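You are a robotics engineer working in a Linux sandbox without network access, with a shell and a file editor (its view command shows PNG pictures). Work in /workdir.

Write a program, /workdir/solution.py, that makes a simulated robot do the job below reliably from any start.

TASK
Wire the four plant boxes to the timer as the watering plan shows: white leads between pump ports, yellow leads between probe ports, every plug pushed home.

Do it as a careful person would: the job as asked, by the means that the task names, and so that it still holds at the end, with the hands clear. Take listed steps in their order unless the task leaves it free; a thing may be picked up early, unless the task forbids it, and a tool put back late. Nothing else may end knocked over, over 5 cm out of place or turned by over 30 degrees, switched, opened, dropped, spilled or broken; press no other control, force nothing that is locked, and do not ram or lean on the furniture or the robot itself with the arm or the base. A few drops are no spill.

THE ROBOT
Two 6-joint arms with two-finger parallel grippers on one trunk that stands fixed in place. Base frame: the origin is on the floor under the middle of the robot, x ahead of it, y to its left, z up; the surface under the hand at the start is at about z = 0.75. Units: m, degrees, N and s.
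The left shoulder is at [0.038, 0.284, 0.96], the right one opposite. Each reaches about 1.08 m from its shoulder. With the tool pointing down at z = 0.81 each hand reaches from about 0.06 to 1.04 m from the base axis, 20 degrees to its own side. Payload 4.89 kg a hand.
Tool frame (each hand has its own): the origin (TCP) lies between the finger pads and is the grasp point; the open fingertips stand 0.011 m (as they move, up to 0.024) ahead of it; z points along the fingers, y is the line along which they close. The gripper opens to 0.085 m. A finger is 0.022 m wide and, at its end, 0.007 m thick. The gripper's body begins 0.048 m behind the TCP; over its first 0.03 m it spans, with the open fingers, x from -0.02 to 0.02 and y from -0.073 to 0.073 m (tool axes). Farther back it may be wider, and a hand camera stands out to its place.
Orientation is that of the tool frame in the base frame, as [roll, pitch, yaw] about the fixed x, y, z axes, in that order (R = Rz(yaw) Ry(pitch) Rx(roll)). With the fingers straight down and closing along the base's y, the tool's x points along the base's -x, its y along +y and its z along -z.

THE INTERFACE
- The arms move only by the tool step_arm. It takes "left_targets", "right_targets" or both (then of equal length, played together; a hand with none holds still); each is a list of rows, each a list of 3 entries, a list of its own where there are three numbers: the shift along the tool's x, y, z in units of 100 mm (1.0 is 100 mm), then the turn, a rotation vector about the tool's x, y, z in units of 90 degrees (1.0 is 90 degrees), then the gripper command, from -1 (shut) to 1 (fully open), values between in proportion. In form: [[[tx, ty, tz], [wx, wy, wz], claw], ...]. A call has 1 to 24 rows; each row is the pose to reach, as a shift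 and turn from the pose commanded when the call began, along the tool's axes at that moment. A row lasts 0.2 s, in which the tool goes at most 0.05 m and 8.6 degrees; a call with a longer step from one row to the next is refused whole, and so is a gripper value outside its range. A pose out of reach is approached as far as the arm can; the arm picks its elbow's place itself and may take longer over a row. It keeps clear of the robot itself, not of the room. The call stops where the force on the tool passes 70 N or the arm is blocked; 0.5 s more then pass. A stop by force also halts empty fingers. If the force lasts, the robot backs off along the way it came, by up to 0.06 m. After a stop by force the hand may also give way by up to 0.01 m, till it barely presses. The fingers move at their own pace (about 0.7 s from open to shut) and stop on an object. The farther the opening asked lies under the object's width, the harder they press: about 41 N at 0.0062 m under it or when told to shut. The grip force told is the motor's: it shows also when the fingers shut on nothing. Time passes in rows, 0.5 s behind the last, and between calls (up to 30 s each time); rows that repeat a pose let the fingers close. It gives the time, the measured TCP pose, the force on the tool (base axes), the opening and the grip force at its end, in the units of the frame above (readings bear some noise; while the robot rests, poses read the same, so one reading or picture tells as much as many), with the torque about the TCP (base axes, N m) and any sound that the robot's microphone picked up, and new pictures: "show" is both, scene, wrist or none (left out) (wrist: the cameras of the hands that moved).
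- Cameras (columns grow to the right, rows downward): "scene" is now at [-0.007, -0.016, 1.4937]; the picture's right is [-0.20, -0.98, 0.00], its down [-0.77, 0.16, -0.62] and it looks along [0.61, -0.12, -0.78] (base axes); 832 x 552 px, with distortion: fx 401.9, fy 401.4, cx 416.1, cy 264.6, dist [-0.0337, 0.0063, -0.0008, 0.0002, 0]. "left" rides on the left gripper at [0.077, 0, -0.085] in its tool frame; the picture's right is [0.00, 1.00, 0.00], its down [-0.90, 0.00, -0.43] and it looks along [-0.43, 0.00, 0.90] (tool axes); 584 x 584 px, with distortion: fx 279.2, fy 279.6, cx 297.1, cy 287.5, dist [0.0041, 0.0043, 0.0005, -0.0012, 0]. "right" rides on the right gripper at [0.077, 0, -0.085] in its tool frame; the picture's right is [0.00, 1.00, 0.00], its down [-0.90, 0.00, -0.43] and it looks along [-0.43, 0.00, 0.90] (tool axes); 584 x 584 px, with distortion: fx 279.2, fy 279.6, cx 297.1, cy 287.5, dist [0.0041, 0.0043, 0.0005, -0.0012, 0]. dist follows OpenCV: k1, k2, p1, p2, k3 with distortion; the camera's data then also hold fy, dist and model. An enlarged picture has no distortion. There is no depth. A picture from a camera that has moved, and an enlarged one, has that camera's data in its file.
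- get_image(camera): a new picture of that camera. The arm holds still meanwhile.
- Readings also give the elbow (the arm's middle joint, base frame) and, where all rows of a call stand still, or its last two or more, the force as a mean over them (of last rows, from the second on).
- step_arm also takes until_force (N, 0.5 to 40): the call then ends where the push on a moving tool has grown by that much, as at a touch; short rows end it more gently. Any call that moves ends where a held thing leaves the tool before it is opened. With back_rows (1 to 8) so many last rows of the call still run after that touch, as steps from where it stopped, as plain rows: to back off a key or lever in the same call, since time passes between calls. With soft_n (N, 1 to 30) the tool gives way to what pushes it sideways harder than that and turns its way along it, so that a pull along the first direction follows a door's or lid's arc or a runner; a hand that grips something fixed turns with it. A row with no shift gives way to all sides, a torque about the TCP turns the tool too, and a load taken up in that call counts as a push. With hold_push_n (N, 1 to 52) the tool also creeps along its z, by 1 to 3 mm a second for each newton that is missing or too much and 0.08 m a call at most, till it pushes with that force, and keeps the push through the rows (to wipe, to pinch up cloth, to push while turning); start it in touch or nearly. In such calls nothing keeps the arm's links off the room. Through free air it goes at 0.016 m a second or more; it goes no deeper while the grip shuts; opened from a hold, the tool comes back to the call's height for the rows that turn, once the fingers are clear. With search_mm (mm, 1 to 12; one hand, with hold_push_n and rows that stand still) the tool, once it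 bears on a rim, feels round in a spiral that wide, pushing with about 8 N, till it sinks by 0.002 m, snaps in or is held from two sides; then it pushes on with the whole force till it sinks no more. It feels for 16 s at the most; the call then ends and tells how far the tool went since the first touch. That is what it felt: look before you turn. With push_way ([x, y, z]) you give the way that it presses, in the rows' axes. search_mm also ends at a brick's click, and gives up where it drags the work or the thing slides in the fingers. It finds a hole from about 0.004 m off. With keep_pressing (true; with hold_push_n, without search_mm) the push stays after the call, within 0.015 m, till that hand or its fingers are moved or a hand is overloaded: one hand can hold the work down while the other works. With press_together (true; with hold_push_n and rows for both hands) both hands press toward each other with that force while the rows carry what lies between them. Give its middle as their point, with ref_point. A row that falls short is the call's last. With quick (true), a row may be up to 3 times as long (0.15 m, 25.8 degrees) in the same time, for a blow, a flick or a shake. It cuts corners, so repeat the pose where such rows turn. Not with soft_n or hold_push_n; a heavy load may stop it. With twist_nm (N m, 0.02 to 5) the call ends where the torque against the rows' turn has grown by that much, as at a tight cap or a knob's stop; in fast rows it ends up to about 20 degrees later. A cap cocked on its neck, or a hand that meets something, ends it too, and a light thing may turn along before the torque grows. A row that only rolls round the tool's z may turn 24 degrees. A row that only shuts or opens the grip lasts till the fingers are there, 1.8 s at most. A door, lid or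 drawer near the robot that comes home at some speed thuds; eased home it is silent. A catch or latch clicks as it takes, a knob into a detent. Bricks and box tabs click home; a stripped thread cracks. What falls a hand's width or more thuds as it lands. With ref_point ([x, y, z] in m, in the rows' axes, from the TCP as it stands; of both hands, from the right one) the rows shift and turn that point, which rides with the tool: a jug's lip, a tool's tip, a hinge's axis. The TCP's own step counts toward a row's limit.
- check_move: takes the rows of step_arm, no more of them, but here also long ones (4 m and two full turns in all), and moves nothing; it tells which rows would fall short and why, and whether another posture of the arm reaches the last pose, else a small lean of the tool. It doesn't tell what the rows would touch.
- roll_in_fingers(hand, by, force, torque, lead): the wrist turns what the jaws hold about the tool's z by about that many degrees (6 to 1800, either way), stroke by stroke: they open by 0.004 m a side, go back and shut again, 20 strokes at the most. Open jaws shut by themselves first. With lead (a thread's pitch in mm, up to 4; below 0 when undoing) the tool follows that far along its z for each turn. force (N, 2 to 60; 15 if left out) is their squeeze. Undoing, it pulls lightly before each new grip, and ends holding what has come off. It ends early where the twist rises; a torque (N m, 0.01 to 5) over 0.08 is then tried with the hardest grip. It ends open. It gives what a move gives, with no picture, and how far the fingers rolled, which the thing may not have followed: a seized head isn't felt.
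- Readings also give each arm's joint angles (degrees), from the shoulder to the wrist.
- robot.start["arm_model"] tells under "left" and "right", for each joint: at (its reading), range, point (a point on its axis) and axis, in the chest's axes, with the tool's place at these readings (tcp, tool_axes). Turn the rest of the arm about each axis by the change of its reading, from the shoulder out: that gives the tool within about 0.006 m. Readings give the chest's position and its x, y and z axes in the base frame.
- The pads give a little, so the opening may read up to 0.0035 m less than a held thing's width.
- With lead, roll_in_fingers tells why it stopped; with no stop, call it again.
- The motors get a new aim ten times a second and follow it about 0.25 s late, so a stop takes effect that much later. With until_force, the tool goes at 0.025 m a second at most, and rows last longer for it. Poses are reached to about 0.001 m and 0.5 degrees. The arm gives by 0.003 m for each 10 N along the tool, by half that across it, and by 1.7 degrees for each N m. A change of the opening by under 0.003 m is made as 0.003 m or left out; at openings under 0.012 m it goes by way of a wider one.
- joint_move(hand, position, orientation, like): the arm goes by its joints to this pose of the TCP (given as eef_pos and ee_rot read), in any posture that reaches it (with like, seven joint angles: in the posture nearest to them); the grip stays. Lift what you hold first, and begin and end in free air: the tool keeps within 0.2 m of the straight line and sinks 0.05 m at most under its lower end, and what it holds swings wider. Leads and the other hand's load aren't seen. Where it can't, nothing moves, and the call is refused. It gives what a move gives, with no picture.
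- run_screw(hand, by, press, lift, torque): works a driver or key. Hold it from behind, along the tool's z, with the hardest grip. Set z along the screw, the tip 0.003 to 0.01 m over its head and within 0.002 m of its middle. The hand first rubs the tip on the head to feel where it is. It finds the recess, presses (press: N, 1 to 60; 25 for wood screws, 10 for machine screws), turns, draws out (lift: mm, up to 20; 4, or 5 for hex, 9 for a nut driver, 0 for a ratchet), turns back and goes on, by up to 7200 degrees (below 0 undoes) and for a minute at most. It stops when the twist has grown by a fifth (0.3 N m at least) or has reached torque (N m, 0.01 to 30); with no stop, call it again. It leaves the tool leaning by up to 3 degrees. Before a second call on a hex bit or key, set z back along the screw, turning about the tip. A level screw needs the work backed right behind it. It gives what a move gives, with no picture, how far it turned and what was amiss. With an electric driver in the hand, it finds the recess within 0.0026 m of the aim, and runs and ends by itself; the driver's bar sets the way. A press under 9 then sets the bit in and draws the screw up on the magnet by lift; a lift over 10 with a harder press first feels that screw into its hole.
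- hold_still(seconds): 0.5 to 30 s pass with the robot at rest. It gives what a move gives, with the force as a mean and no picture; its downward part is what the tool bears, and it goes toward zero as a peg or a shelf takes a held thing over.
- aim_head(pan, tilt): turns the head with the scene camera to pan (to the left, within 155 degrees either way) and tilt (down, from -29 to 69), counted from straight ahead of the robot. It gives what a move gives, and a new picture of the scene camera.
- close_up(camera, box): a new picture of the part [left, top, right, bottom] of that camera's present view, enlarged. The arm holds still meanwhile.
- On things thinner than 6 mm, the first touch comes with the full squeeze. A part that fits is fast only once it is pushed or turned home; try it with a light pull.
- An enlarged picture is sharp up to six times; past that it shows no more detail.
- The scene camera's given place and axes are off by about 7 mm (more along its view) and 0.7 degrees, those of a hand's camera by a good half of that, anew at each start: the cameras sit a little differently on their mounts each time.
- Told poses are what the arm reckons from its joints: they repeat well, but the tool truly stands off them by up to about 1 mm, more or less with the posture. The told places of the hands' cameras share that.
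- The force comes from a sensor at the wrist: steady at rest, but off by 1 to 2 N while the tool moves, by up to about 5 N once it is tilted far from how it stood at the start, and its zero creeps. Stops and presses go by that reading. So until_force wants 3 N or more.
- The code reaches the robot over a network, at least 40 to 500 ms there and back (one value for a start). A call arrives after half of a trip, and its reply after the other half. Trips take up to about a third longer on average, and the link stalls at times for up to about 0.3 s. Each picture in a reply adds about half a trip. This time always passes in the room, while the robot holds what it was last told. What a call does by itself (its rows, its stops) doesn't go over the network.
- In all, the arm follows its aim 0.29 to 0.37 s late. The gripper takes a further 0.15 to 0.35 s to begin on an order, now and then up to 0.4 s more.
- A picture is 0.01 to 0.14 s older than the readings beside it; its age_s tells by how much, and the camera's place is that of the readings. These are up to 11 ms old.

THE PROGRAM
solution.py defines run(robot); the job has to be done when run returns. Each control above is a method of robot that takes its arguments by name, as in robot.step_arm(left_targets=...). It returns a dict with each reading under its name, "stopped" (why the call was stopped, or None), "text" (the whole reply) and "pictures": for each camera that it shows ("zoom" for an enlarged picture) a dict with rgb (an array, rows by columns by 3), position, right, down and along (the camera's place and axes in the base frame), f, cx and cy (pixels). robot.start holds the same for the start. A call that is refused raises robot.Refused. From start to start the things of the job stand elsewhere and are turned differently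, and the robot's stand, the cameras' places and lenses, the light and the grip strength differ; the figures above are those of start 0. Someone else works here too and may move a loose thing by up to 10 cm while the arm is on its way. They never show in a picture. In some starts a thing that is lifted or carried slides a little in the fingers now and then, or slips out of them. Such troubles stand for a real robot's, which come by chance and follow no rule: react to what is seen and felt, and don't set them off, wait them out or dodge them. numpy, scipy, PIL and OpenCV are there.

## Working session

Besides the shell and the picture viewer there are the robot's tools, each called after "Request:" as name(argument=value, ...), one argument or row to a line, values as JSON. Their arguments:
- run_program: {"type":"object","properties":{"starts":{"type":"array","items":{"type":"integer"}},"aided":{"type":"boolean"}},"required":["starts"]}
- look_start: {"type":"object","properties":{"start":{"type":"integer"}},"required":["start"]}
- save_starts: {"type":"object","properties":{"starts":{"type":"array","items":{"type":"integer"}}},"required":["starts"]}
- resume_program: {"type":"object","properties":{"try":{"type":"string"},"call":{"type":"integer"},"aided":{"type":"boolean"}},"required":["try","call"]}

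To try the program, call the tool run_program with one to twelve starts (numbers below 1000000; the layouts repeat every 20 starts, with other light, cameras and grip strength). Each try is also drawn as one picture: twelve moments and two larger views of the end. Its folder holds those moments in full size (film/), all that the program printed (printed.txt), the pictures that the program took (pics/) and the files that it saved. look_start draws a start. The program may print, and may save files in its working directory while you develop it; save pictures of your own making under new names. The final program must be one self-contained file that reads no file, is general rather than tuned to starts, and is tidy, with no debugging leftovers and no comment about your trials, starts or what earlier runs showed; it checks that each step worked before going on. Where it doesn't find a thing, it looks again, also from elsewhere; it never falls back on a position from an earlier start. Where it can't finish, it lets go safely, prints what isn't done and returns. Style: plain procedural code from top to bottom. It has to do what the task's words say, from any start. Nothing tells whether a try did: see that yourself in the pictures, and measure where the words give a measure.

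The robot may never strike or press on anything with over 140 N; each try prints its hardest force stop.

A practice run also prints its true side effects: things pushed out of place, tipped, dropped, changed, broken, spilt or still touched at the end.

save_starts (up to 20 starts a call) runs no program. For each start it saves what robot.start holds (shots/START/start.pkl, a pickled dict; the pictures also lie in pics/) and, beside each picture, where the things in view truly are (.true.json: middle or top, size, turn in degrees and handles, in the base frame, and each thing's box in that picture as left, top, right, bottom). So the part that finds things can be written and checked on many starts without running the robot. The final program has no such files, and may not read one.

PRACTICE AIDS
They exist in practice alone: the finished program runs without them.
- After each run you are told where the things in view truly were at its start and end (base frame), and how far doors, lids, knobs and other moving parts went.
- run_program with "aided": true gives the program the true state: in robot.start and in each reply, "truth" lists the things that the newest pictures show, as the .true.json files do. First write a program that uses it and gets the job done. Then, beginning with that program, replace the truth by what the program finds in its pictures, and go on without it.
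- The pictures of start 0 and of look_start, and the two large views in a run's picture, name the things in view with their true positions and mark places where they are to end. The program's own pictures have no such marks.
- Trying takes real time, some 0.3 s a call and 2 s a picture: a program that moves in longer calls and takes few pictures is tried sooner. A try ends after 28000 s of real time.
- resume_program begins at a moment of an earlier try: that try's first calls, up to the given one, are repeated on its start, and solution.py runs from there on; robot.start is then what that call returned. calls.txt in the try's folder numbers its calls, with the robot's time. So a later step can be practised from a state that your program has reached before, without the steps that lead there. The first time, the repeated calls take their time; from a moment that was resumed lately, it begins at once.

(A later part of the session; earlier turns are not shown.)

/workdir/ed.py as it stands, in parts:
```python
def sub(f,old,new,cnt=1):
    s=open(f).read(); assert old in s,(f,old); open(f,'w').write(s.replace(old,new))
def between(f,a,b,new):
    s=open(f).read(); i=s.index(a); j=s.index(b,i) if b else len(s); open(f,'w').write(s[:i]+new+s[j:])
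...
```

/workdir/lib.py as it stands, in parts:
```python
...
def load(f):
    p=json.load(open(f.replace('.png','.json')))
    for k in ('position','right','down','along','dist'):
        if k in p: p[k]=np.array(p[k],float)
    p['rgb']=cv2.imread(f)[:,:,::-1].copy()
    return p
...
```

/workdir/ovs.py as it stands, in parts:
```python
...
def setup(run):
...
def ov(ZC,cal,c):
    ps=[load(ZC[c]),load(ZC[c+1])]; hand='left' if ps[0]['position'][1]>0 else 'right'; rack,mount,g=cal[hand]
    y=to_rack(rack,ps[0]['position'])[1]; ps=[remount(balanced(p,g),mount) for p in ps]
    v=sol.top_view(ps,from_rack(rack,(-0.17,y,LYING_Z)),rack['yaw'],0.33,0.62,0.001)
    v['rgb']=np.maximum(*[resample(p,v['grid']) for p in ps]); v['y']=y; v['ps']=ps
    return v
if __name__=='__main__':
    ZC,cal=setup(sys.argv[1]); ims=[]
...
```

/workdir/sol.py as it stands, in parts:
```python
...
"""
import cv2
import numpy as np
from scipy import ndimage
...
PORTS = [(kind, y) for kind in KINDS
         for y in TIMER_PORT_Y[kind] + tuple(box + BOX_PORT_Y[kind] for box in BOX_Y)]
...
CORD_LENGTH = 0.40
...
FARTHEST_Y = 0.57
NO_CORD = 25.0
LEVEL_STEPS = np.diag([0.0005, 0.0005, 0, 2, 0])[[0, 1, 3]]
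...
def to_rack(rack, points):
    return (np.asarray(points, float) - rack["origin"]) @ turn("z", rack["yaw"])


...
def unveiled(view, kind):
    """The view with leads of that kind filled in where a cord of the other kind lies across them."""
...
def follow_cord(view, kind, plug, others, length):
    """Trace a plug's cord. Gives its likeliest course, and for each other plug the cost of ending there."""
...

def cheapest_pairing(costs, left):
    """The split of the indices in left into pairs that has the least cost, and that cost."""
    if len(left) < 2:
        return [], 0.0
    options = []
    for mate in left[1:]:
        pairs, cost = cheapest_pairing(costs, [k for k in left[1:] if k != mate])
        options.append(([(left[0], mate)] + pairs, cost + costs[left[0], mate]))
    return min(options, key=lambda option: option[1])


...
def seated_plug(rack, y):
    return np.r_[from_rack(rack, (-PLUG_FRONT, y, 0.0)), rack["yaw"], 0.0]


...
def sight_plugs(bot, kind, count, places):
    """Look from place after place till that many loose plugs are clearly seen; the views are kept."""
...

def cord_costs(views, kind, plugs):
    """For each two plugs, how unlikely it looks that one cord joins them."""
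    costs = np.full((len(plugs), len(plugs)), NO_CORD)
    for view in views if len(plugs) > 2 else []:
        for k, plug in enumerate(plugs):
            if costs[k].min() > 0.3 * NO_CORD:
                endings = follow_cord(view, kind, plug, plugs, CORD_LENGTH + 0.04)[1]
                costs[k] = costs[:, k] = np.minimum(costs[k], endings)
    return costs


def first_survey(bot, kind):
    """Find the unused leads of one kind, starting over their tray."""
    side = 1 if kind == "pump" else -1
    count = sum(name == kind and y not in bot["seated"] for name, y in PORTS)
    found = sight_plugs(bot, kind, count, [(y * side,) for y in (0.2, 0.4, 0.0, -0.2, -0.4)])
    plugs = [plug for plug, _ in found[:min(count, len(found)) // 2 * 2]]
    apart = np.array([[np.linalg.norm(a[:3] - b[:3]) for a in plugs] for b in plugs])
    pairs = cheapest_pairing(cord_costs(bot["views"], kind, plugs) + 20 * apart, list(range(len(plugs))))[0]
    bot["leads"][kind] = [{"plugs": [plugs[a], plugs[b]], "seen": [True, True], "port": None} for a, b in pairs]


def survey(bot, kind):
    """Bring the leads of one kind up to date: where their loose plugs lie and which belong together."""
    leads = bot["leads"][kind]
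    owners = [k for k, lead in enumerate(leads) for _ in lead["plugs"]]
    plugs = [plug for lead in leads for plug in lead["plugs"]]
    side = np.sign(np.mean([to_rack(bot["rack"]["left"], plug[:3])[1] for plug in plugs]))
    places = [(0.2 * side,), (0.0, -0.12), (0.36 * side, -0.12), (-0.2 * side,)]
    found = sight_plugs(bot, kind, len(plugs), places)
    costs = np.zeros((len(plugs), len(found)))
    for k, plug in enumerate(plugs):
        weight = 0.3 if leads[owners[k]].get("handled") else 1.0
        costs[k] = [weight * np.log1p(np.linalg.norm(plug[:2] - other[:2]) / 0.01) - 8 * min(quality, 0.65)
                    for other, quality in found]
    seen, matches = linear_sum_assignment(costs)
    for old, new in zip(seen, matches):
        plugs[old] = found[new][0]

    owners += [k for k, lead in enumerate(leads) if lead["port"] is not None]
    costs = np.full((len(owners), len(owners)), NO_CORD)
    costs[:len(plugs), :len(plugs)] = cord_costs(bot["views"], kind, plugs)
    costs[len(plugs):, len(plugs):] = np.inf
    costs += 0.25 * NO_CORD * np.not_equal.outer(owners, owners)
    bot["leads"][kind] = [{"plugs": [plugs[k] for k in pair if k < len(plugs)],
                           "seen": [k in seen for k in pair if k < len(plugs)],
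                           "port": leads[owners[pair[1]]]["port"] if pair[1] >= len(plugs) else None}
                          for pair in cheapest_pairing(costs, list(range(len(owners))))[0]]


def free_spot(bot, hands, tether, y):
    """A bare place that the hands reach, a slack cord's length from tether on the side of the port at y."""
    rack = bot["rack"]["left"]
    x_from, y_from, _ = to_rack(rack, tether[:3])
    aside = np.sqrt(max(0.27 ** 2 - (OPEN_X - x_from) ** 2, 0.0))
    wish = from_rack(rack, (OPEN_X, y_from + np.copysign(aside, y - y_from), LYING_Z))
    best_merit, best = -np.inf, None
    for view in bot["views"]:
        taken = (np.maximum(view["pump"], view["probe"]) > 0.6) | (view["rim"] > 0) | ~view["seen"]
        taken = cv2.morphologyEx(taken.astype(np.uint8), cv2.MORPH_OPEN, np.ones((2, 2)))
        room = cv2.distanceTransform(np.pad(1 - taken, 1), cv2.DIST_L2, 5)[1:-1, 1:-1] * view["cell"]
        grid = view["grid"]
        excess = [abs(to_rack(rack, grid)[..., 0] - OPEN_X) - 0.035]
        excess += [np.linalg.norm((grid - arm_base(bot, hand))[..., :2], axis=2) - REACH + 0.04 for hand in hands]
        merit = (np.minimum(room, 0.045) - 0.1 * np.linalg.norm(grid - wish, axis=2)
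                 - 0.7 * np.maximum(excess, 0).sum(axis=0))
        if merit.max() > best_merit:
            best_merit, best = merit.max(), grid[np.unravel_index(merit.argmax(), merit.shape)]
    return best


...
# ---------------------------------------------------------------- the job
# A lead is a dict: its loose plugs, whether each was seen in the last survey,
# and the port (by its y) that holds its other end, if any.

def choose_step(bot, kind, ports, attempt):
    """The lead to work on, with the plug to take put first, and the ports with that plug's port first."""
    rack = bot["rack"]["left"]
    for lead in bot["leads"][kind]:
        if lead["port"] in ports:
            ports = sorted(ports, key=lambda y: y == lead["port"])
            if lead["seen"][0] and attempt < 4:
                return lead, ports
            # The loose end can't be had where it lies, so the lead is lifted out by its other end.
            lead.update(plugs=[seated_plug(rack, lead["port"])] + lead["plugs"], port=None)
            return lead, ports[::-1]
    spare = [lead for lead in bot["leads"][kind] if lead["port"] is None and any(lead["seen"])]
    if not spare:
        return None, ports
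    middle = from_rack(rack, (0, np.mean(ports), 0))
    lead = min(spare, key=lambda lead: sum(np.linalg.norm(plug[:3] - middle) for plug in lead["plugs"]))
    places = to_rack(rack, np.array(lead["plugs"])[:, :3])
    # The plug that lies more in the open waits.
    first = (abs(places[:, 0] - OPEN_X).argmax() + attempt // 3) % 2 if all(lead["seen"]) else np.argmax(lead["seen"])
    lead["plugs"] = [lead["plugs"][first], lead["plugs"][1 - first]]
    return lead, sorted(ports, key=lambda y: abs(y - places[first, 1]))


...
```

View /workdir/v/a.png

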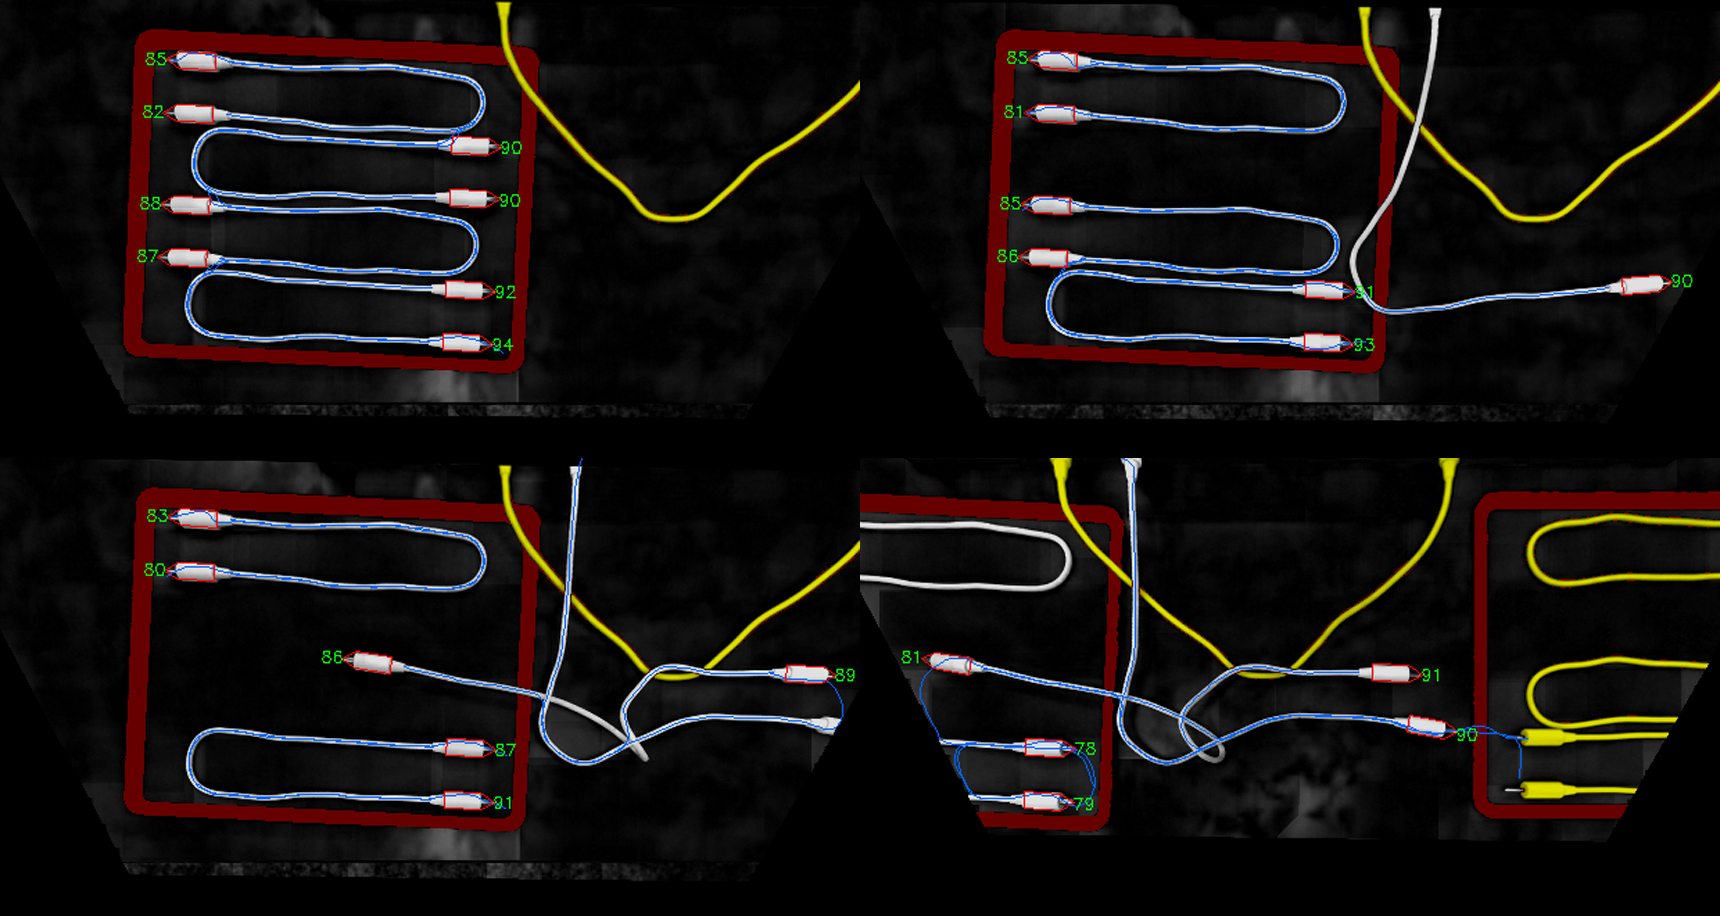

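```bash
cd /workdir && cp sol.py sol_old.py && cat > _x.py <<'E'
from ed import *
sub('src/10_head.py','import cv2\n','from itertools import permutations\n\nimport cv2\n')
sub('src/10_head.py','NO_CORD = 25.0','NO_CORD = 15.0')
between(L,'def cheapest_pairing',None,'')
s=open(L).read().rstrip('\n')+'\n\n'; open(L,'w').write(s)
between(S,'def cord_costs','def free_spot','''def cord_costs(views, kind, plugs):
    """For each two plugs, how unlikely it looks that one cord joins them."""
    costs = np.full((len(plugs), len(plugs)), NO_CORD)
    for view in views if len(plugs) > 2 else []:
        view = unveiled(view, kind)
        costs = np.minimum(costs, [follow_cord(view, kind, plug, plugs, CORD_LENGTH + 0.04)[1] for plug in plugs])
    return np.minimum(costs, costs.T)


def stray_costs(leads, plugs):
    """For each loose plug of the leads, how unlikely it is to have got to where each of these plugs lies."""
    return np.array([[(0.3 if lead["handled"] else 1.0) * np.log1p(np.linalg.norm(old[:2] - new[:2]) / 0.01)
                      for new in plugs] for lead in leads for old in lead["plugs"]])


def first_survey(bot, kind):
    """Find the unused leads of one kind, starting over their tray."""
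    side = 1 if kind == "pump" else -1
    count = sum(name == kind and y not in bot["seated"] for name, y in PORTS)
    found = sight_plugs(bot, kind, count, [(y * side,) for y in (0.2, 0.4, 0.0, -0.2, -0.4)])
    plugs = [plug for plug, _ in found[:min(count, len(found)) // 2 * 2]]
    bot["leads"][kind] = []
    if plugs:
        apart = np.array([[np.linalg.norm(a[:3] - b[:3]) for a in plugs] for b in plugs])
        costs = cord_costs(bot["views"], kind, plugs) + 20 * apart
        pairings = np.reshape(list(permutations(range(len(plugs)))), (-1, len(plugs) // 2, 2))
        for a, b in pairings[costs[pairings[..., 0], pairings[..., 1]].sum(axis=1).argmin()]:
            bot["leads"][kind].append({"plugs": [plugs[a], plugs[b]], "sure": [True, True],
                                       "port": None, "handled": False})


def survey(bot, kind):
    """Bring the leads of one kind up to date: where their loose plugs lie and which belong together."""
    leads, rack = bot["leads"][kind], bot["rack"]["left"]
    plugs = [plug for lead in leads for plug in lead["plugs"]]
    side = np.sign(np.mean([to_rack(rack, plug[:3])[1] for plug in plugs]))
    found = sight_plugs(bot, kind, len(plugs), [(0.2 * side,), (0.0, -0.12), (0.36 * side, -0.12), (-0.2 * side,)])
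    clearness = np.minimum([quality for _, quality in found], 0.65)
    seen, matches = linear_sum_assignment(stray_costs(leads, [plug for plug, _ in found]) - 8 * clearness)
    for old, new in zip(seen, matches):
        plugs[old] = found[new][0]

    # Every way to share the plugs out is judged by how far they would have strayed and by the cords in view.
    half_done = [k for k, lead in enumerate(leads) if lead["port"] is not None]
    owners = np.array([k for k, lead in enumerate(leads) for _ in lead["plugs"]] + half_done)
    ends = [np.flatnonzero(owners == k) for k in range(len(leads))]
    cords = cord_costs(bot["views"], kind, plugs + [seated_plug(rack, leads[k]["port"]) for k in half_done])
    loose = np.arange(len(plugs))
    orders = np.array([order + tuple(range(len(plugs), len(owners))) for order in permutations(range(len(plugs)))])
    costs = 2 * stray_costs(leads, plugs)[loose, orders[:, loose]].sum(axis=1)
    costs += sum(cords[orders[:, a], orders[:, b]] for a, b in ends)
    best, rivals = orders[costs.argmin()], orders[costs < costs.min() + 3]
    for lead, pair in zip(leads, ends):
        pair = pair[:len(lead["plugs"])]
        sure = [best[end] in seen and (lead["port"] is None or all(rivals[:, end] == best[end])) for end in pair]
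        lead.update(plugs=[plugs[k] for k in best[pair]], sure=sure, handled=not all(sure))


''')
s=open(J).read().replace('lead["seen"]','lead["sure"]'); open(J,'w').write(s)
sub(J,'''# A lead is a dict: its loose plugs, whether each was seen in the last survey,
# and the port (by its y) that holds its other end, if any.''','''# A lead is a dict: its loose plugs, whether the last survey was sure of each, whether it has been
# handled since, and the port (by its y) that holds its other end, if any.''')
sub(J,"# The loose end can't be had where it lies, so","# The loose end isn't known or can't be had where it lies, so")
E
python _x.py; ./build.sh dev.py; awk 'length>120' sol.py; grep -n -B3 "\-\- moving" sol.py
cat > ts.py <<'E'
from ovs import *
import copy,sol_old,time,re
def dbg(m):
    src=open(m.__file__).read(); src=src[src.index('def survey('):src.index('def free_spot')]
    src=src.rstrip()+'''
    bot['dbg']=([round(float(cords[best[a],best[b]]),1) for a,b in ends],[round(float(costs[orders[:,ends[k][0]]!=best[ends[k][0]]].min(initial=99+costs.min())-costs.min()),1) for k in half_done],half_done)
'''
    exec(src,m.__dict__)
dbg(sol)
def key(bot,kind): return sorted((str(l['port']),sorted(tuple((p[:2]*1000).round().astype(int).tolist()) for p in l['plugs'])) for l in bot['leads'][kind])
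def one(run):
    ZC,cal=setup(run); out=[run]
    log=open(f'runs/{run}/printed.txt').read()
    SV=[(int(a),b) for a,b in re.findall(r'c(\d+)  survey (\w+)',log)]; ST=sorted(glob.glob(f'runs/{run}/state_*.pkl'))
    for c,kind in SV:
        f=[x for x in ST if int(x[-7:-4])<c][-1]; st=pickle.load(open(f,'rb'))
        if not st['leads'].get(kind): continue
        cs=[]; k=c-1
        while k in ZC and k+1 in ZC: cs.insert(0,k); k-=3
        V=[ov(ZC,cal,k) for k in cs]; res=[]
        for m in (sol_old,sol):
            bot=copy.deepcopy(st); it=iter(V+V[-1:]*4); m.overview=lambda *a:next(it)
            for l in bot['leads'][kind]: l.setdefault('handled',False)
            t=time.time(); m.survey(bot,kind); t=time.time()-t; res.append(key(bot,kind))
        d=bot['dbg']
        if len(d[0])>1 and (d[2] or max(d[0])>5 or res[0]!=res[1]): out.append(f"c{c}{kind[1]} {[d[0][k] for k in d[2]]} rest{max([x for k,x in enumerate(d[0]) if k not in d[2]],default=0)} m{d[1]} {'DIFF' if res[0]!=res[1] else ''}|")
    return ' '.join(out)
if __name__=='__main__':
    from multiprocessing import Pool
    for l in Pool(2).imap(one,[x[5:] for x in sys.argv[1:]]): print(l,flush=True)
E
timeout 570 python ts.py runs/025_* runs/033_*
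```

```text
523-    return paths[0], endings
524-
525-
526:# ---------------------------------------------------------------- moving
025_start11 c60r [4.4] rest4.5 m[29.5] | c100u [3.1] rest3.3 m[21.0] | c140r [] rest15.0 m[] | c164r [2.6] rest4.7 m[32.2] | c181u [] rest5.7 m[] | c204u [15.0] rest6.2 m[17.8] | c227u [] rest5.8 m[] | c245u [15.0] rest2.1 m[17.5] | c262r [] rest13.9 m[] | c286r [15.0] rest2.5 m[17.0] | c303r [15.0] rest2.9 m[17.9] |
025_start12 c42r [] rest5.3 m[] | c64r [3.5] rest5.4 m[29.9] | c104u [3.1] rest3.7 m[24.0] | c121r [] rest5.2 m[] | c144r [5.5] rest5.3 m[28.2] | c167u [] rest7.8 m[] | c190u [5.7] rest7.8 m[25.8] | c207u [] rest7.9 m[] | c231u [15.0] rest2.4 m[17.2] | c251u [6.4] rest2.8 m[10.0] | c268r [] rest9.5 m[] | c286r [] rest15.0 m[] | c309r [] rest8.2 m[] | c332r [15.0] rest3.6 m[15.9] |
025_start13 c50r [2.6] rest3.9 m[31.9] | c70r [2.2] rest3.7 m[32.4] | c108u [] rest15.0 m[] | c177u [15.0] rest3.5 m[18.4] | c220r [] rest15.0 m[] | c250r [15.0] rest4.0 m[20.1] | c267u [] rest5.5 m[] | c290u [6.1] rest4.9 m[28.0] | c331u [15.0] rest2.3 m[17.3] | c348r [] rest12.8 m[] | c366r [15.0] rest2.5 m[17.0] |
025_start32 c44r [3.3] rest4.3 m[31.1] | c90u [3.0] rest4.2 m[25.5] | c136r [] rest15.0 m[] | c163r [] rest15.0 m[] | c191r [4.6] rest4.0 m[30.3] | c214u [] rest8.5 m[] | c240u [] rest15.0 m[] | c266u [] rest15.0 m[] | c290u [3.4] rest8.2 m[27.2] | c307u [] rest8.9 m[] | c325u [15.0] rest2.6 m[16.8] | c345u [6.8] rest3.3 m[10.9] | c362r [] rest9.2 m[] | c386r [15.0] rest2.8 m[16.7] |
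025_start5 c60r [3.5] rest5.0 m[26.0] | c77r [3.1] rest5.0 m[30.1] | c117u [3.2] rest3.8 m[31.3] | c134r [] rest5.1 m[] | c160r [5.2] rest5.1 m[29.0] | c177u [] rest7.7 m[] | c200u [5.3] rest9.2 m[24.6] | c220u [6.3] rest9.3 m[22.9] | c238u [] rest9.5 m[] | c256u [11.3] rest2.5 m[20.7] | c273r [] rest15.0 m[] | c297r [15.0] rest3.1 m[16.3] |
025_start9 c44r [3.0] rest4.3 m[21.1] | c84u [3.3] rest4.0 m[24.8] | c104u [3.0] rest3.8 m[31.3] | c127u [3.1] rest4.1 m[31.2] | c166r [] rest15.0 m[] | c189r [5.2] rest4.6 m[29.2] | c206u [] rest9.7 m[] | c229u [4.9] rest9.7 m[24.6] | c252u [] rest9.0 m[] | c276u [15.0] rest2.4 m[17.1] | c293r [] rest9.9 m[] | c311r [15.0] rest2.6 m[16.9] |
033_start100 c46r [2.9] rest4.0 m[21.1] | c95u [3.0] rest3.2 m[31.8] | c139r [4.6] rest4.5 m[29.8] | c163u [] rest7.5 m[] | c188u [5.3] rest8.2 m[25.6] | c207u [] rest7.7 m[] | c232u [15.0] rest2.3 m[17.1] | c251r [] rest9.7 m[] | c276r [15.0] rest2.6 m[16.9] |
033_start84 c58r [3.3] rest5.0 m[30.6] | c102u [2.9] rest3.3 m[31.7] | c121r [] rest5.3 m[] | c146r [5.0] rest5.3 m[28.6] | c190u [5.1] rest3.1 m[30.9] | c234u [15.0] rest2.3 m[17.2] | c253r [] rest11.3 m[] | c278r [15.0] rest3.0 m[16.5] |
033_start87 c46r [3.1] rest4.7 m[20.7] | c95u [3.6] rest4.3 m[25.1] | c139r [4.9] rest5.0 m[29.1] | c158u [] rest7.3 m[] | c183u [5.7] rest8.3 m[25.1] | c202u [] rest7.1 m[] | c222u [15.0] rest2.6 m[16.8] | c241r [] rest8.1 m[] | c266r [15.0] rest2.5 m[17.1] |
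033_start99 c51r [3.4] rest5.2 m[20.5] | c95u [3.2] rest4.0 m[26.3] | c114r [] rest5.2 m[] | c139r [5.9] rest5.3 m[27.8] | c148r [5.4] rest5.3 m[29.1] | c163r [5.7] rest5.3 m[28.8] | c183r [7.3] rest5.3 m[26.2] | c207u [] rest5.6 m[] | c232u [5.5] rest5.5 m[28.0] | c251u [] rest5.6 m[] | c276u [15.0] rest2.4 m[17.1] | c295r [] rest10.8 m[] | c320r [15.0] rest3.1 m[16.4] |grep: warning: stray \ before -
```

```bash
cd /workdir && ls && cat build.sh && wc -l src/*.py && cat src/70_survey.py
```

```text
_x.py
_y.py
b1.py
base.py
build.sh
ct.py
dev.py
e1.py
e2.py
e3.py
ed.py
inj.py
keep
lib.py
lim.py
mont.py
ov.py
ovs.py
pics
pushes.py
pv.py
runs
second.py
seg.sh
shots
sol.py
sol_old.py
solution.py
src
src_009
src_010
src_015
src_019
src_025
src_028
src_034
start0
summ.py
t1.py
t2.py
t3.py
t4.py
t5.py
t6.py
t7.py
t8.py
t9.py
t_survey.py
tc.py
tg.py
ti.py
ti2.py
tk.py
tr.py
ts.py
v
var.py
vt.py
x1.py
x1b.py
x1c.py
xr.py
#!/bin/bash
cd /workdir; cat src/[0-9]*.py > sol.py; cat sol.py $@ > solution.py
   84 src/10_head.py
   52 src/20_geom.py
  180 src/30_rack.py
  208 src/40_leads.py
  171 src/60_motion.py
  234 src/70_survey.py
  258 src/80_handle.py
  170 src/90_job.py
 1357 total

# ---------------------------------------------------------------- looking round

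def study_plan(bot):
    """The rack's rough pose and the plan, from the head camera; (None, None) if it can't see them."""
    park(bot)
    for aim in (None, (0, 45), (12, 38), (-12, 38), (0, 55)):
        if aim:
            bot["robot"].aim_head(pan=aim[0], tilt=aim[1])
        picture = head_picture(bot)
        rack = find_rack(picture)
        if rack is None:
            continue
        corners = [(x, y, z) for x, z in ((0.10, -0.02), (0.26, 0.22)) for y in (-0.25, 0.25)]
        pixels = np.clip(project(picture, from_rack(rack, corners)), 0, picture["rgb"].shape[1::-1])
        plan = read_plan(close_up(bot, "scene", np.r_[pixels.min(axis=0), pixels.max(axis=0)]), rack)
        if plan:
            return rack, plan
    return None, None


def calibrate(bot, rough):
    """View the ports from several sides to get, for each hand, the rack's pose and its camera's mount and cast."""
    views = (((-0.10, 0.17, 0.09), 0, 30, (130, 130, 460, 460)),
             ((-0.06, 0.16, 0.06), 55, 25, (130, 150, 460, 480)),
             ((-0.06, 0.20, 0.05), 0, 45, (130, 130, 460, 460)),
             ((-0.06, 0.16, 0.06), -55, 25, (130, 150, 460, 480)),
             ((-0.05, 0.15, 0.05), 0, 0, (170, 260, 420, 510)))
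    for sidestep in (0.0, 0.03, -0.02):
        bot["rack"] = dict.fromkeys(HANDS + ("scene",), rough)
        bot["mount"] = dict.fromkeys(HANDS, np.zeros(6))
        sightings, miss = {hand: [] for hand in HANDS}, dict.fromkeys(HANDS, np.inf)
        for (x, y, z), yaw, pitch, box in views:
            move(bot, {hand: [rack_pose(bot["rack"][hand], (x, (y + sidestep) * SIDE[hand], z), yaw, pitch)]
                       for hand in HANDS})
            for hand in HANDS:
                picture, middle = close_up(bot, hand, box), 0.16 * SIDE[hand]
                if sightings[hand]:
                    ys, pixels = match_ports(remount(picture, bot["mount"][hand]), bot["rack"][hand], middle, 0.02)
                else:
                    ys, pixels = first_ports(picture, rough, middle)
                if len(ys):
                    sightings[hand].append((picture, ys, pixels))
                    bot["rack"][hand], bot["mount"][hand], miss[hand] = fit_rack(sightings[hand], rough)
        if all(len(sightings[hand]) >= 4 and miss[hand] < 0.0005 for hand in HANDS):
            for hand in HANDS:
                bot["gains"][hand] = colour_gains([timer_top(remount(picture, bot["mount"][hand]), bot["rack"][hand])
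                                                   for picture, _, _ in sightings[hand]])
            return True
    return False


def shift_rack(bot, old, new):
    """Carry each camera's idea of the rack's pose along with a move from old to new."""
    bot["rack"] = {camera: dict(rack, origin=from_rack(new, to_rack(old, rack["origin"])),
                                yaw=rack["yaw"] + new["yaw"] - old["yaw"])
                   for camera, rack in bot["rack"].items()}


def sight_port(bot, kind, y):
    """Where a free port is seen in the rack's frame, or None."""
    hand = "left" if y > 0 else "right"
    rack = bot["rack"][hand]
    travel(bot, hand, [rack_pose(rack, (-0.02, y, 0.085), 0, 25)])
    picture = picture_of(bot, hand, from_rack(rack, (0, y, 0)), 0.08)
    holes = [np.array([0, *place]) for name, *place in dark_discs(picture, rack, (y - 0.024, y + 0.024), (-0.03, 0.03))
             if name == kind]
    if not holes:
        return None
    eye = to_rack(rack, picture["position"])
    sight = min(holes, key=lambda hole: np.linalg.norm(hole - [0, y, 0])) - eye
    return eye - sight * eye[2] / sight[2]


def follow_rack(bot):
    """Look where the rack stands now: with the head, then at its outermost free ports. False if it isn't seen."""
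    park(bot)
    old, new = bot["rack"]["scene"], find_rack(head_picture(bot))
    found = new is not None and new["boxes"] == old["boxes"]
    if found and (np.linalg.norm(new["origin"] - old["origin"]) > 0.018 or abs(new["yaw"] - old["yaw"]) > 4.5):
        shift_rack(bot, old, new)
    free = sorted((y, kind) for kind, y in PORTS if y not in bot["seated"])
    seen = [(y, sight_port(bot, kind, y)) for y, kind in sorted({free[0], free[-1]})]
    seen = [(y, point) for y, point in seen if point is not None]
    if any(np.linalg.norm(point - [0, y, 0]) > 0.002 for y, point in seen):
        span = seen[-1][1] - seen[0][1]
        yaw = np.degrees(np.arctan2(-span[0], span[1])) if span[1] > 0.1 else 0.0
        origin = np.mean([point - y * heading(yaw + 90) for y, point in seen], axis=0)
        old = bot["rack"]["left"]
        shift_rack(bot, old, {"origin": from_rack(old, origin), "yaw": old["yaw"] + yaw})
    bot["doubt"] = False
    return found or bool(seen)


def overview(bot, y, x=-0.15):
    """A top view of the desk in front of the rack, from above that place in the rack's frame."""
    hand = min(HANDS, key=lambda h: stretch(bot, h, from_rack(bot["rack"][h], (x, y, 0))))
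    rack = bot["rack"][hand]
    travel(bot, hand, [rack_pose(rack, (x, y, 0.2), 0, 7)])
    pictures = [remount(close_up(bot, hand, box), bot["mount"][hand])
                for box in ((0, 0, 312, 312), (272, 0, 584, 312))]
    return top_view(pictures, from_rack(rack, (-0.17, y, LYING_Z)), rack["yaw"], 0.33, 0.62, 0.001)


def seated_plug(rack, y):
    return np.r_[from_rack(rack, (-PLUG_FRONT, y, 0.0)), rack["yaw"], 0.0]


def stand_off(view, rack, kind, y):
    """How far the plug at the port at y stands off it, or None if the view doesn't show it clearly."""
    gaps, sides, yaws = np.mgrid[-0.006:PIN_LENGTH[kind]:0.0005, -0.003:0.0031:0.0005, -8:9:2].reshape(3, -1)
    plugs = np.c_[from_rack(rack, np.c_[-PLUG_FRONT - gaps, y + sides, 0 * gaps]), rack["yaw"] + yaws, 0 * yaws]
    rough, fine = (outline_match(view, kind, plugs, margin) for margin in (0.0015, 0.0006))
    return gaps[np.argmax(rough + fine)] if rough.max() > 0.45 else None


def inspect_ports(bot):
    """For each port that was filled, how far its plug stands off it; None where the plug is gone."""
    gaps = {}
    for hand, middle in (("left", 0.205), ("left", 0.06), ("right", -0.06), ("right", -0.205)):
        rack = bot["rack"][hand]
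        unclear = [(kind, y) for kind, y in PORTS if y in bot["seated"] and abs(y - middle) < 0.06]
        for side in (SIDE[hand], -SIDE[hand]):
            if unclear:
                travel(bot, hand, [rack_pose(rack, (-0.015, middle + 0.07 * side, 0.11), 90 * side)])
                view = view_of(bot, hand, seated_plug(rack, middle), 0.15, 0.0004)
                gaps.update({y: stand_off(view, rack, kind, y) for kind, y in unclear})
                unclear = [(kind, y) for kind, y in unclear if gaps[y] is None]
        # A plug in a deep shadow still hides its hole.
        for kind, y in unclear:
            hole = sight_port(bot, kind, y)
            if hole is None or abs(hole[1] - y) > 0.006:
                gaps[y] = 0.0
    return gaps


def loose_plugs(bot, view, kind):
    """The plugs of a view that aren't in a port. What lies far beside the rack is no plug."""
    rack = bot["rack"]["left"]
    seated = [project(view, seated_plug(rack, y)[:3]) for y in bot["seated"]]
    return [(plug, quality) for plug, quality in find_plugs(view, kind)
            if abs(to_rack(rack, plug[:3])[1]) < FARTHEST_Y
            and all(np.linalg.norm(project(view, plug[:3]) - pixel) * view["cell"] > 0.018 for pixel in seated)]


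def sight_plugs(bot, kind, count, places):
    """Look from place after place till that many loose plugs are clearly seen; the views are kept."""
    plugs, bot["views"] = [], []
    for place in places:
        bot["views"].append(overview(bot, *place))
        for view in (bot["views"][-1], unveiled(bot["views"][-1], kind)):
            plugs = best_apart(plugs + loose_plugs(bot, view, kind))
            if sum(quality > 0.5 for _, quality in plugs) >= count:
                return plugs
    return plugs


def cord_costs(views, kind, plugs):
    """For each two plugs, how unlikely it looks that one cord joins them."""
    costs = np.full((len(plugs), len(plugs)), NO_CORD)
    for view in views if len(plugs) > 2 else []:
        view = unveiled(view, kind)
        costs = np.minimum(costs, [follow_cord(view, kind, plug, plugs, CORD_LENGTH + 0.04)[1] for plug in plugs])
    return np.minimum(costs, costs.T)


def stray_costs(leads, plugs):
    """For each loose plug of the leads, how unlikely it is to have got to where each of these plugs lies."""
    return np.array([[(0.3 if lead["handled"] else 1.0) * np.log1p(np.linalg.norm(old[:2] - new[:2]) / 0.01)
                      for new in plugs] for lead in leads for old in lead["plugs"]])


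def first_survey(bot, kind):
    """Find the unused leads of one kind, starting over their tray."""
    side = 1 if kind == "pump" else -1
    count = sum(name == kind and y not in bot["seated"] for name, y in PORTS)
    found = sight_plugs(bot, kind, count, [(y * side,) for y in (0.2, 0.4, 0.0, -0.2, -0.4)])
    plugs = [plug for plug, _ in found[:min(count, len(found)) // 2 * 2]]
    bot["leads"][kind] = []
    if plugs:
        apart = np.array([[np.linalg.norm(a[:3] - b[:3]) for a in plugs] for b in plugs])
        costs = cord_costs(bot["views"], kind, plugs) + 20 * apart
        pairings = np.reshape(list(permutations(range(len(plugs)))), (-1, len(plugs) // 2, 2))
        for a, b in pairings[costs[pairings[..., 0], pairings[..., 1]].sum(axis=1).argmin()]:
            bot["leads"][kind].append({"plugs": [plugs[a], plugs[b]], "sure": [True, True],
                                       "port": None, "handled": False})


def survey(bot, kind):
    """Bring the leads of one kind up to date: where their loose plugs lie and which belong together."""
    leads, rack = bot["leads"][kind], bot["rack"]["left"]
    plugs = [plug for lead in leads for plug in lead["plugs"]]
    side = np.sign(np.mean([to_rack(rack, plug[:3])[1] for plug in plugs]))
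    found = sight_plugs(bot, kind, len(plugs), [(0.2 * side,), (0.0, -0.12), (0.36 * side, -0.12), (-0.2 * side,)])
    clearness = np.minimum([quality for _, quality in found], 0.65)
    seen, matches = linear_sum_assignment(stray_costs(leads, [plug for plug, _ in found]) - 8 * clearness)
    for old, new in zip(seen, matches):
        plugs[old] = found[new][0]

    # Every way to share the plugs out is judged by how far they would have strayed and by the cords in view.
    half_done = [k for k, lead in enumerate(leads) if lead["port"] is not None]
    owners = np.array([k for k, lead in enumerate(leads) for _ in lead["plugs"]] + half_done)
    ends = [np.flatnonzero(owners == k) for k in range(len(leads))]
    cords = cord_costs(bot["views"], kind, plugs + [seated_plug(rack, leads[k]["port"]) for k in half_done])
    loose = np.arange(len(plugs))
    orders = np.array([order + tuple(range(len(plugs), len(owners))) for order in permutations(range(len(plugs)))])
    costs = 2 * stray_costs(leads, plugs)[loose, orders[:, loose]].sum(axis=1)
    costs += sum(cords[orders[:, a], orders[:, b]] for a, b in ends)
    best, rivals = orders[costs.argmin()], orders[costs < costs.min() + 3]
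    for lead, pair in zip(leads, ends):
        pair = pair[:len(lead["plugs"])]
        sure = [best[end] in seen and (lead["port"] is None or all(rivals[:, end] == best[end])) for end in pair]
        lead.update(plugs=[plugs[k] for k in best[pair]], sure=sure, handled=not all(sure))


def free_spot(bot, hands, tether, y):
    """A bare place that the hands reach, a slack cord's length from tether on the side of the port at y."""
    rack = bot["rack"]["left"]
    x_from, y_from, _ = to_rack(rack, tether[:3])
    aside = np.sqrt(max(0.27 ** 2 - (OPEN_X - x_from) ** 2, 0.0))
    wish = from_rack(rack, (OPEN_X, y_from + np.copysign(aside, y - y_from), LYING_Z))
    best_merit, best = -np.inf, None
    for view in bot["views"]:
        taken = (np.maximum(view["pump"], view["probe"]) > 0.6) | (view["rim"] > 0) | ~view["seen"]
        taken = cv2.morphologyEx(taken.astype(np.uint8), cv2.MORPH_OPEN, np.ones((2, 2)))
        room = cv2.distanceTransform(np.pad(1 - taken, 1), cv2.DIST_L2, 5)[1:-1, 1:-1] * view["cell"]
        grid = view["grid"]
        excess = [abs(to_rack(rack, grid)[..., 0] - OPEN_X) - 0.035]
        excess += [np.linalg.norm((grid - arm_base(bot, hand))[..., :2], axis=2) - REACH + 0.04 for hand in hands]
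        merit = (np.minimum(room, 0.045) - 0.1 * np.linalg.norm(grid - wish, axis=2)
                 - 0.7 * np.maximum(excess, 0).sum(axis=0))
        if merit.max() > best_merit:
            best_merit, best = merit.max(), grid[np.unravel_index(merit.argmax(), merit.shape)]
    return best
```

```bash
cd /workdir && cat src/10_head.py src/90_job.py
```

```text
"""Wire the four plant boxes to the timer as the watering plan shows.

The head camera finds the rack (timer and boxes) and reads the plan. Each hand
camera is then calibrated on the row of ports. Lead by lead, a hand finds a
plug, takes it from above, carries it slowly so that any tug stops it, feels it
into its port and presses till it snaps. Where that needs a hard push, the other
hand holds the rack down. A plug that doesn't go in is laid down and taken anew.
At the end every port is inspected, and what is amiss is done again.

Units are metres, newtons and degrees. The rack frame has its origin in the
middle of the row of ports, x into the rack, y to the left and z up.
"""
from itertools import permutations

import cv2
import numpy as np
from scipy import ndimage
from scipy.optimize import least_squares, linear_sum_assignment
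from scipy.spatial.transform import Rotation

HANDS = ("left", "right")
SIDE = {"left": 1.0, "right": -1.0}
OTHER = {"left": "right", "right": "left", "pump": "probe", "probe": "pump"}
UP = np.array([0.0, 0.0, 1.0])
LAMPLIT_GREY = np.array([1.06, 1.0, 0.93])

# The rack.
DESK_Z = 0.75
PORT_OVER_DESK = 0.036
TOP_OVER_PORT = 0.024
BOX_Y = (0.243, 0.168, -0.168, -0.243)
BOX_HUES = {"FERN": (42, 85), "LILY": (4, 17), "PILEA": (125, 160), "POTHOS": (92, 112)}
KINDS = ("pump", "probe")
BOX_PORT_Y = {"pump": 0.016, "probe": -0.016}
TIMER_PORT_Y = {"pump": (0.105, 0.075, 0.045, 0.015), "probe": (-0.015, -0.045, -0.075, -0.105)}
HOLD_Y = (0.11, 0.055, 0.0, -0.055, -0.11) + BOX_Y
HOLE_RADIUS = {"pump": 0.0033, "probe": 0.0023}
PORTS = [(kind, y) for kind in KINDS
         for y in TIMER_PORT_Y[kind] + tuple(box + BOX_PORT_Y[kind] for box in BOX_Y)]

# The arms.
FULL_GAP = 0.085
WRIST_OFFSET = 0.133
WRIST_TURN = 171.0
REACH = 0.89
LIFT_REACH = 0.74
OPEN_GAP = 0.02
FINGERTIP = 0.0237
CLEAR_Z = DESK_Z + 0.125
CARRY_Z = DESK_Z + 0.11
LIFT_Z = DESK_Z + 0.47
TUG = 6
HOLD_FORCE = 48
IN_FINGERS = np.array([-0.003, 0.0, 0.0177])

# The plan: where its board stands behind the rack, and its cells' spans right of a box's label.
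PLAN_FOOT = (0.138, 0.0, 0.0)
PLAN_LEAN = 30.0
PLAN_CELLS = {"pump": (0.055, 0.195), "probe": (0.215, 0.345)}
DIGITS = (
    ".+##+.. .+###+. .+###+. ...+##.",
    "####+.. +##+##+ +#++##+ ...###.",
    "+.+#+.. +#...## ++...## ..+###.",
    "..+#+.. .....## ....+#+ ..#.##.",
    "..+#+.. ....##. ..+##+. .#+.##.",
    "..+#+.. ..+##+. ...+##. +#..##.",
    "..+#+.. .+##... .....## ##++##+",
    "..+#+.. +##.... ##...## #######",
    "++###+. ###++++ ###+##+ ....##.",
    "####### ####### .+###+. ....##.",
)

# The leads. Lengths along a plug count from the middle of its body toward its pin.
PLUG_RADIUS = 0.006
PLUG_FRONT = 0.013
PLUG_TAIL = -0.023
PIN_LENGTH = {"pump": 0.010, "probe": 0.014}
CORD_LENGTH = 0.40
LYING_Z = -0.025
OPEN_X = -0.19
FARTHEST_Y = 0.57
NO_CORD = 15.0
LEVEL_STEPS = np.diag([0.0005, 0.0005, 0, 2, 0])[[0, 1, 3]]



# ---------------------------------------------------------------- the job
# A lead is a dict: its loose plugs, whether the last survey was sure of each, whether it has been
# handled since, and the port (by its y) that holds its other end, if any.

def choose_step(bot, kind, ports, attempt):
    """The lead to work on, with the plug to take put first, and the ports with that plug's port first."""
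    rack = bot["rack"]["left"]
    for lead in bot["leads"][kind]:
        if lead["port"] in ports:
            ports = sorted(ports, key=lambda y: y == lead["port"])
            if lead["sure"][0] and attempt < 4:
                return lead, ports
            # The loose end isn't known or can't be had where it lies, so the lead is lifted out by its other end.
            lead.update(plugs=[seated_plug(rack, lead["port"])] + lead["plugs"], port=None)
            return lead, ports[::-1]
    spare = [lead for lead in bot["leads"][kind] if lead["port"] is None and any(lead["sure"])]
    if not spare:
        return None, ports
    middle = from_rack(rack, (0, np.mean(ports), 0))
    lead = min(spare, key=lambda lead: sum(np.linalg.norm(plug[:3] - middle) for plug in lead["plugs"]))
    places = to_rack(rack, np.array(lead["plugs"])[:, :3])
    # The plug that lies more in the open waits.
    first = (abs(places[:, 0] - OPEN_X).argmax() + attempt // 3) % 2 if all(lead["sure"]) else np.argmax(lead["sure"])
    lead["plugs"] = [lead["plugs"][first], lead["plugs"][1 - first]]
    return lead, sorted(ports, key=lambda y: abs(y - places[first, 1]))


def choose_hand(bot, plug, y):
    """The hand to take a plug with, and whether it can also put it into the port at y."""
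    port = seated_plug(bot["rack"]["left"], y)
    farthest = {hand: max(stretch(bot, hand, plug), stretch(bot, hand, port))
                for hand in HANDS if y * SIDE[hand] > -0.11}
    hand = min(farthest, key=farthest.get)
    if farthest[hand] < REACH:
        return hand, True
    return min(HANDS, key=lambda hand: stretch(bot, hand, plug)), False


def pick_up(bot, hand, kind, plug):
    """Take a plug: by its body, or by its cord where that has failed twice. Gives its offset or None."""
    if bot["misses"] >= 2 or near_rack(bot, plug[:3], plug[3]):
        bot["misses"] = 0
        return take_by_cord(bot, hand, kind, plug)
    located = locate_plug(bot, hand, kind, plug)
    offset = None if located is None else take_plug(bot, hand, *located)
    bot["misses"] = bot["misses"] + 1 if offset is None else 0
    return offset


def plug_in(bot, kind, lead, ports):
    """One try to bring the lead's first plug home in the first port; failing that, it is laid on a bare spot."""
    plug, (y, far) = lead["plugs"][0], ports
    hand, direct = choose_hand(bot, plug, y)
    port, far_port = (seated_plug(bot["rack"][hand], place) for place in ports)
    mate = lead["plugs"][1] if lead["port"] is None else far_port
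    # A mate that is dragged along springs about and catches on rims, so it is lifted to a bare spot.
    lift = lead["port"] is None and (plug_axis(plug) @ (port - plug)[:3] > -0.01
                                     or np.linalg.norm((mate - port)[:3]) > CORD_LENGTH - 0.04)
    if lift or not direct:
        bot["views"].append(overview(bot, 0.0))
    offset = unplug(bot, hand, y) if y in bot["seated"] else pick_up(bot, hand, kind, plug)
    lead["handled"] = True
    if offset is not None:
        ready = holds_plug(bot, hand) and offset[2] < FINGERTIP - 0.001
        if ready and lift:
            spot = free_spot(bot, [choose_hand(bot, far_port, far)[0]], port, far)
            ready = lift_lead(bot, hand, mate, spot)
            mate = lead["plugs"][1] = np.r_[spot, 0, 0] if ready else mate
        if ready and direct and carry_to_port(bot, hand, offset, y) and push_home(bot, hand, kind, offset, y):
            bot["seated"].add(y)
        elif finger_gap(bot, hand) > 0.001:
            lead["plugs"][0] = lay_down(bot, hand, offset, free_spot(bot, [hand] if direct else HANDS, mate, y), mate)
    let_go(bot, hand)
    if y not in bot["seated"]:
        withdraw(bot, hand, park_pose(bot, hand))
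        return False
    withdraw(bot, hand, rack_pose(bot["rack"][hand], (-0.08, y, 0.2)))
    lead.update(plugs=lead["plugs"][1:], port=y)
    bot["leads"][kind] = [lead for lead in bot["leads"][kind] if lead["plugs"]]
    return True


def connect(bot, kind, ports):
    """Join two ports by one lead of that kind, trying each plug several times. False if the rack is lost."""
    attempt = 0
    for _ in range(14):
        if bot["seated"].issuperset(ports):
            break
        if (bot["doubt"] or attempt > 1) and not follow_rack(bot):
            return False
        if bot["leads"].get(kind):
            survey(bot, kind)
        else:
            first_survey(bot, kind)
        lead, order = choose_step(bot, kind, ports, attempt)
        if lead is None:
            break
        attempt = 0 if plug_in(bot, kind, lead, order) else attempt + 1
    return True


def press_again(bot, kind, y, gap):
    """Push home a plug that stands off its port by gap."""
    hand = choose_hand(bot, seated_plug(bot["rack"]["left"], y), y)[0]
    if grip_at_port(bot, hand, y, gap):
        press_held(bot, hand, kind, IN_FINGERS)
    let_go(bot, hand)
    withdraw(bot, hand, park_pose(bot, hand))


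def note_loose(bot, kind, ports, y):
    """Take note that the plug of the port at y has come out."""
    bot["seated"].discard(y)
    lead = next((lead for lead in bot["leads"][kind] if lead["port"] == y), None)
    if lead is None:
        lead = {"plugs": []}
        bot["leads"][kind].append(lead)
    lead["plugs"].append(np.r_[from_rack(bot["rack"]["left"], (-0.06, y, LYING_Z)), 0, 0])
    lead.update(port=next((port for port in ports if port in bot["seated"]), None), handled=True)


def wire(bot):
    """Read the plan and make its links, going over them again where the inspection finds fault."""
    rough, plan = study_plan(bot)
    if plan is None or not calibrate(bot, rough):
        return
    links = [(name, kind, (box + BOX_PORT_Y[kind], TIMER_PORT_Y[kind][plan[name, kind] - 1]))
             for name, box in zip(rough["boxes"], BOX_Y) for kind in KINDS]
    # Leads that cross the rack's middle go first, inner boxes before outer ones,
    # so that no slack comes to lie on plugs that are still waiting.
    bot["links"] = sorted(links, key=lambda link: (link[2][0] * link[2][1] > 0, abs(link[2][0])))
    bot["gap"] = dict.fromkeys(HANDS, OPEN_GAP)
    for last in (False, False, True):
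        if not all(connect(bot, kind, ports) for _, kind, ports in bot["links"]):
            return
        gaps = inspect_ports(bot)
        faults = [(kind, ports, y) for _, kind, ports in bot["links"] for y in bot["seated"].intersection(ports)
                  if gaps[y] is None or gaps[y] > 0.0022]
        if not faults and len(bot["seated"]) == len(PORTS):
            return
        for kind, ports, y in faults:
            if gaps[y] is None or last:
                note_loose(bot, kind, ports, y)
            else:
                press_again(bot, kind, y, gaps[y])


def run(robot):
    bot = {"robot": robot, "reply": robot.start, "gap": dict.fromkeys(HANDS, FULL_GAP), "sounds": "",
           "rack": None, "gains": {}, "links": [], "leads": {}, "seated": set(), "misses": 0, "doubt": False}
    bot["aim"] = {hand: measured(bot, hand) for hand in HANDS}
    try:
        wire(bot)
    except robot.Refused as refusal:
        print("Stopped, as the robot refused a call:", refusal)
    for hand in HANDS:
        if bot["gap"][hand] < OPEN_GAP:
            move(bot, {hand: [shifted(bot["aim"][hand], -0.06 * UP)]}, until_force=4)
            let_go(bot, hand)
    park(bot)
    missing = [f"the {kind} lead of {name}" for name, kind, ports in bot["links"]
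               if not bot["seated"].issuperset(ports)]
    if not bot["links"]:
        print("Not done: no lead is plugged in, as the rack, its ports or its plan weren't seen.")
    elif missing:
        print("Not done:", ", ".join(missing) + ".")
    else:
        print("All eight leads are plugged in as the plan shows.")
```

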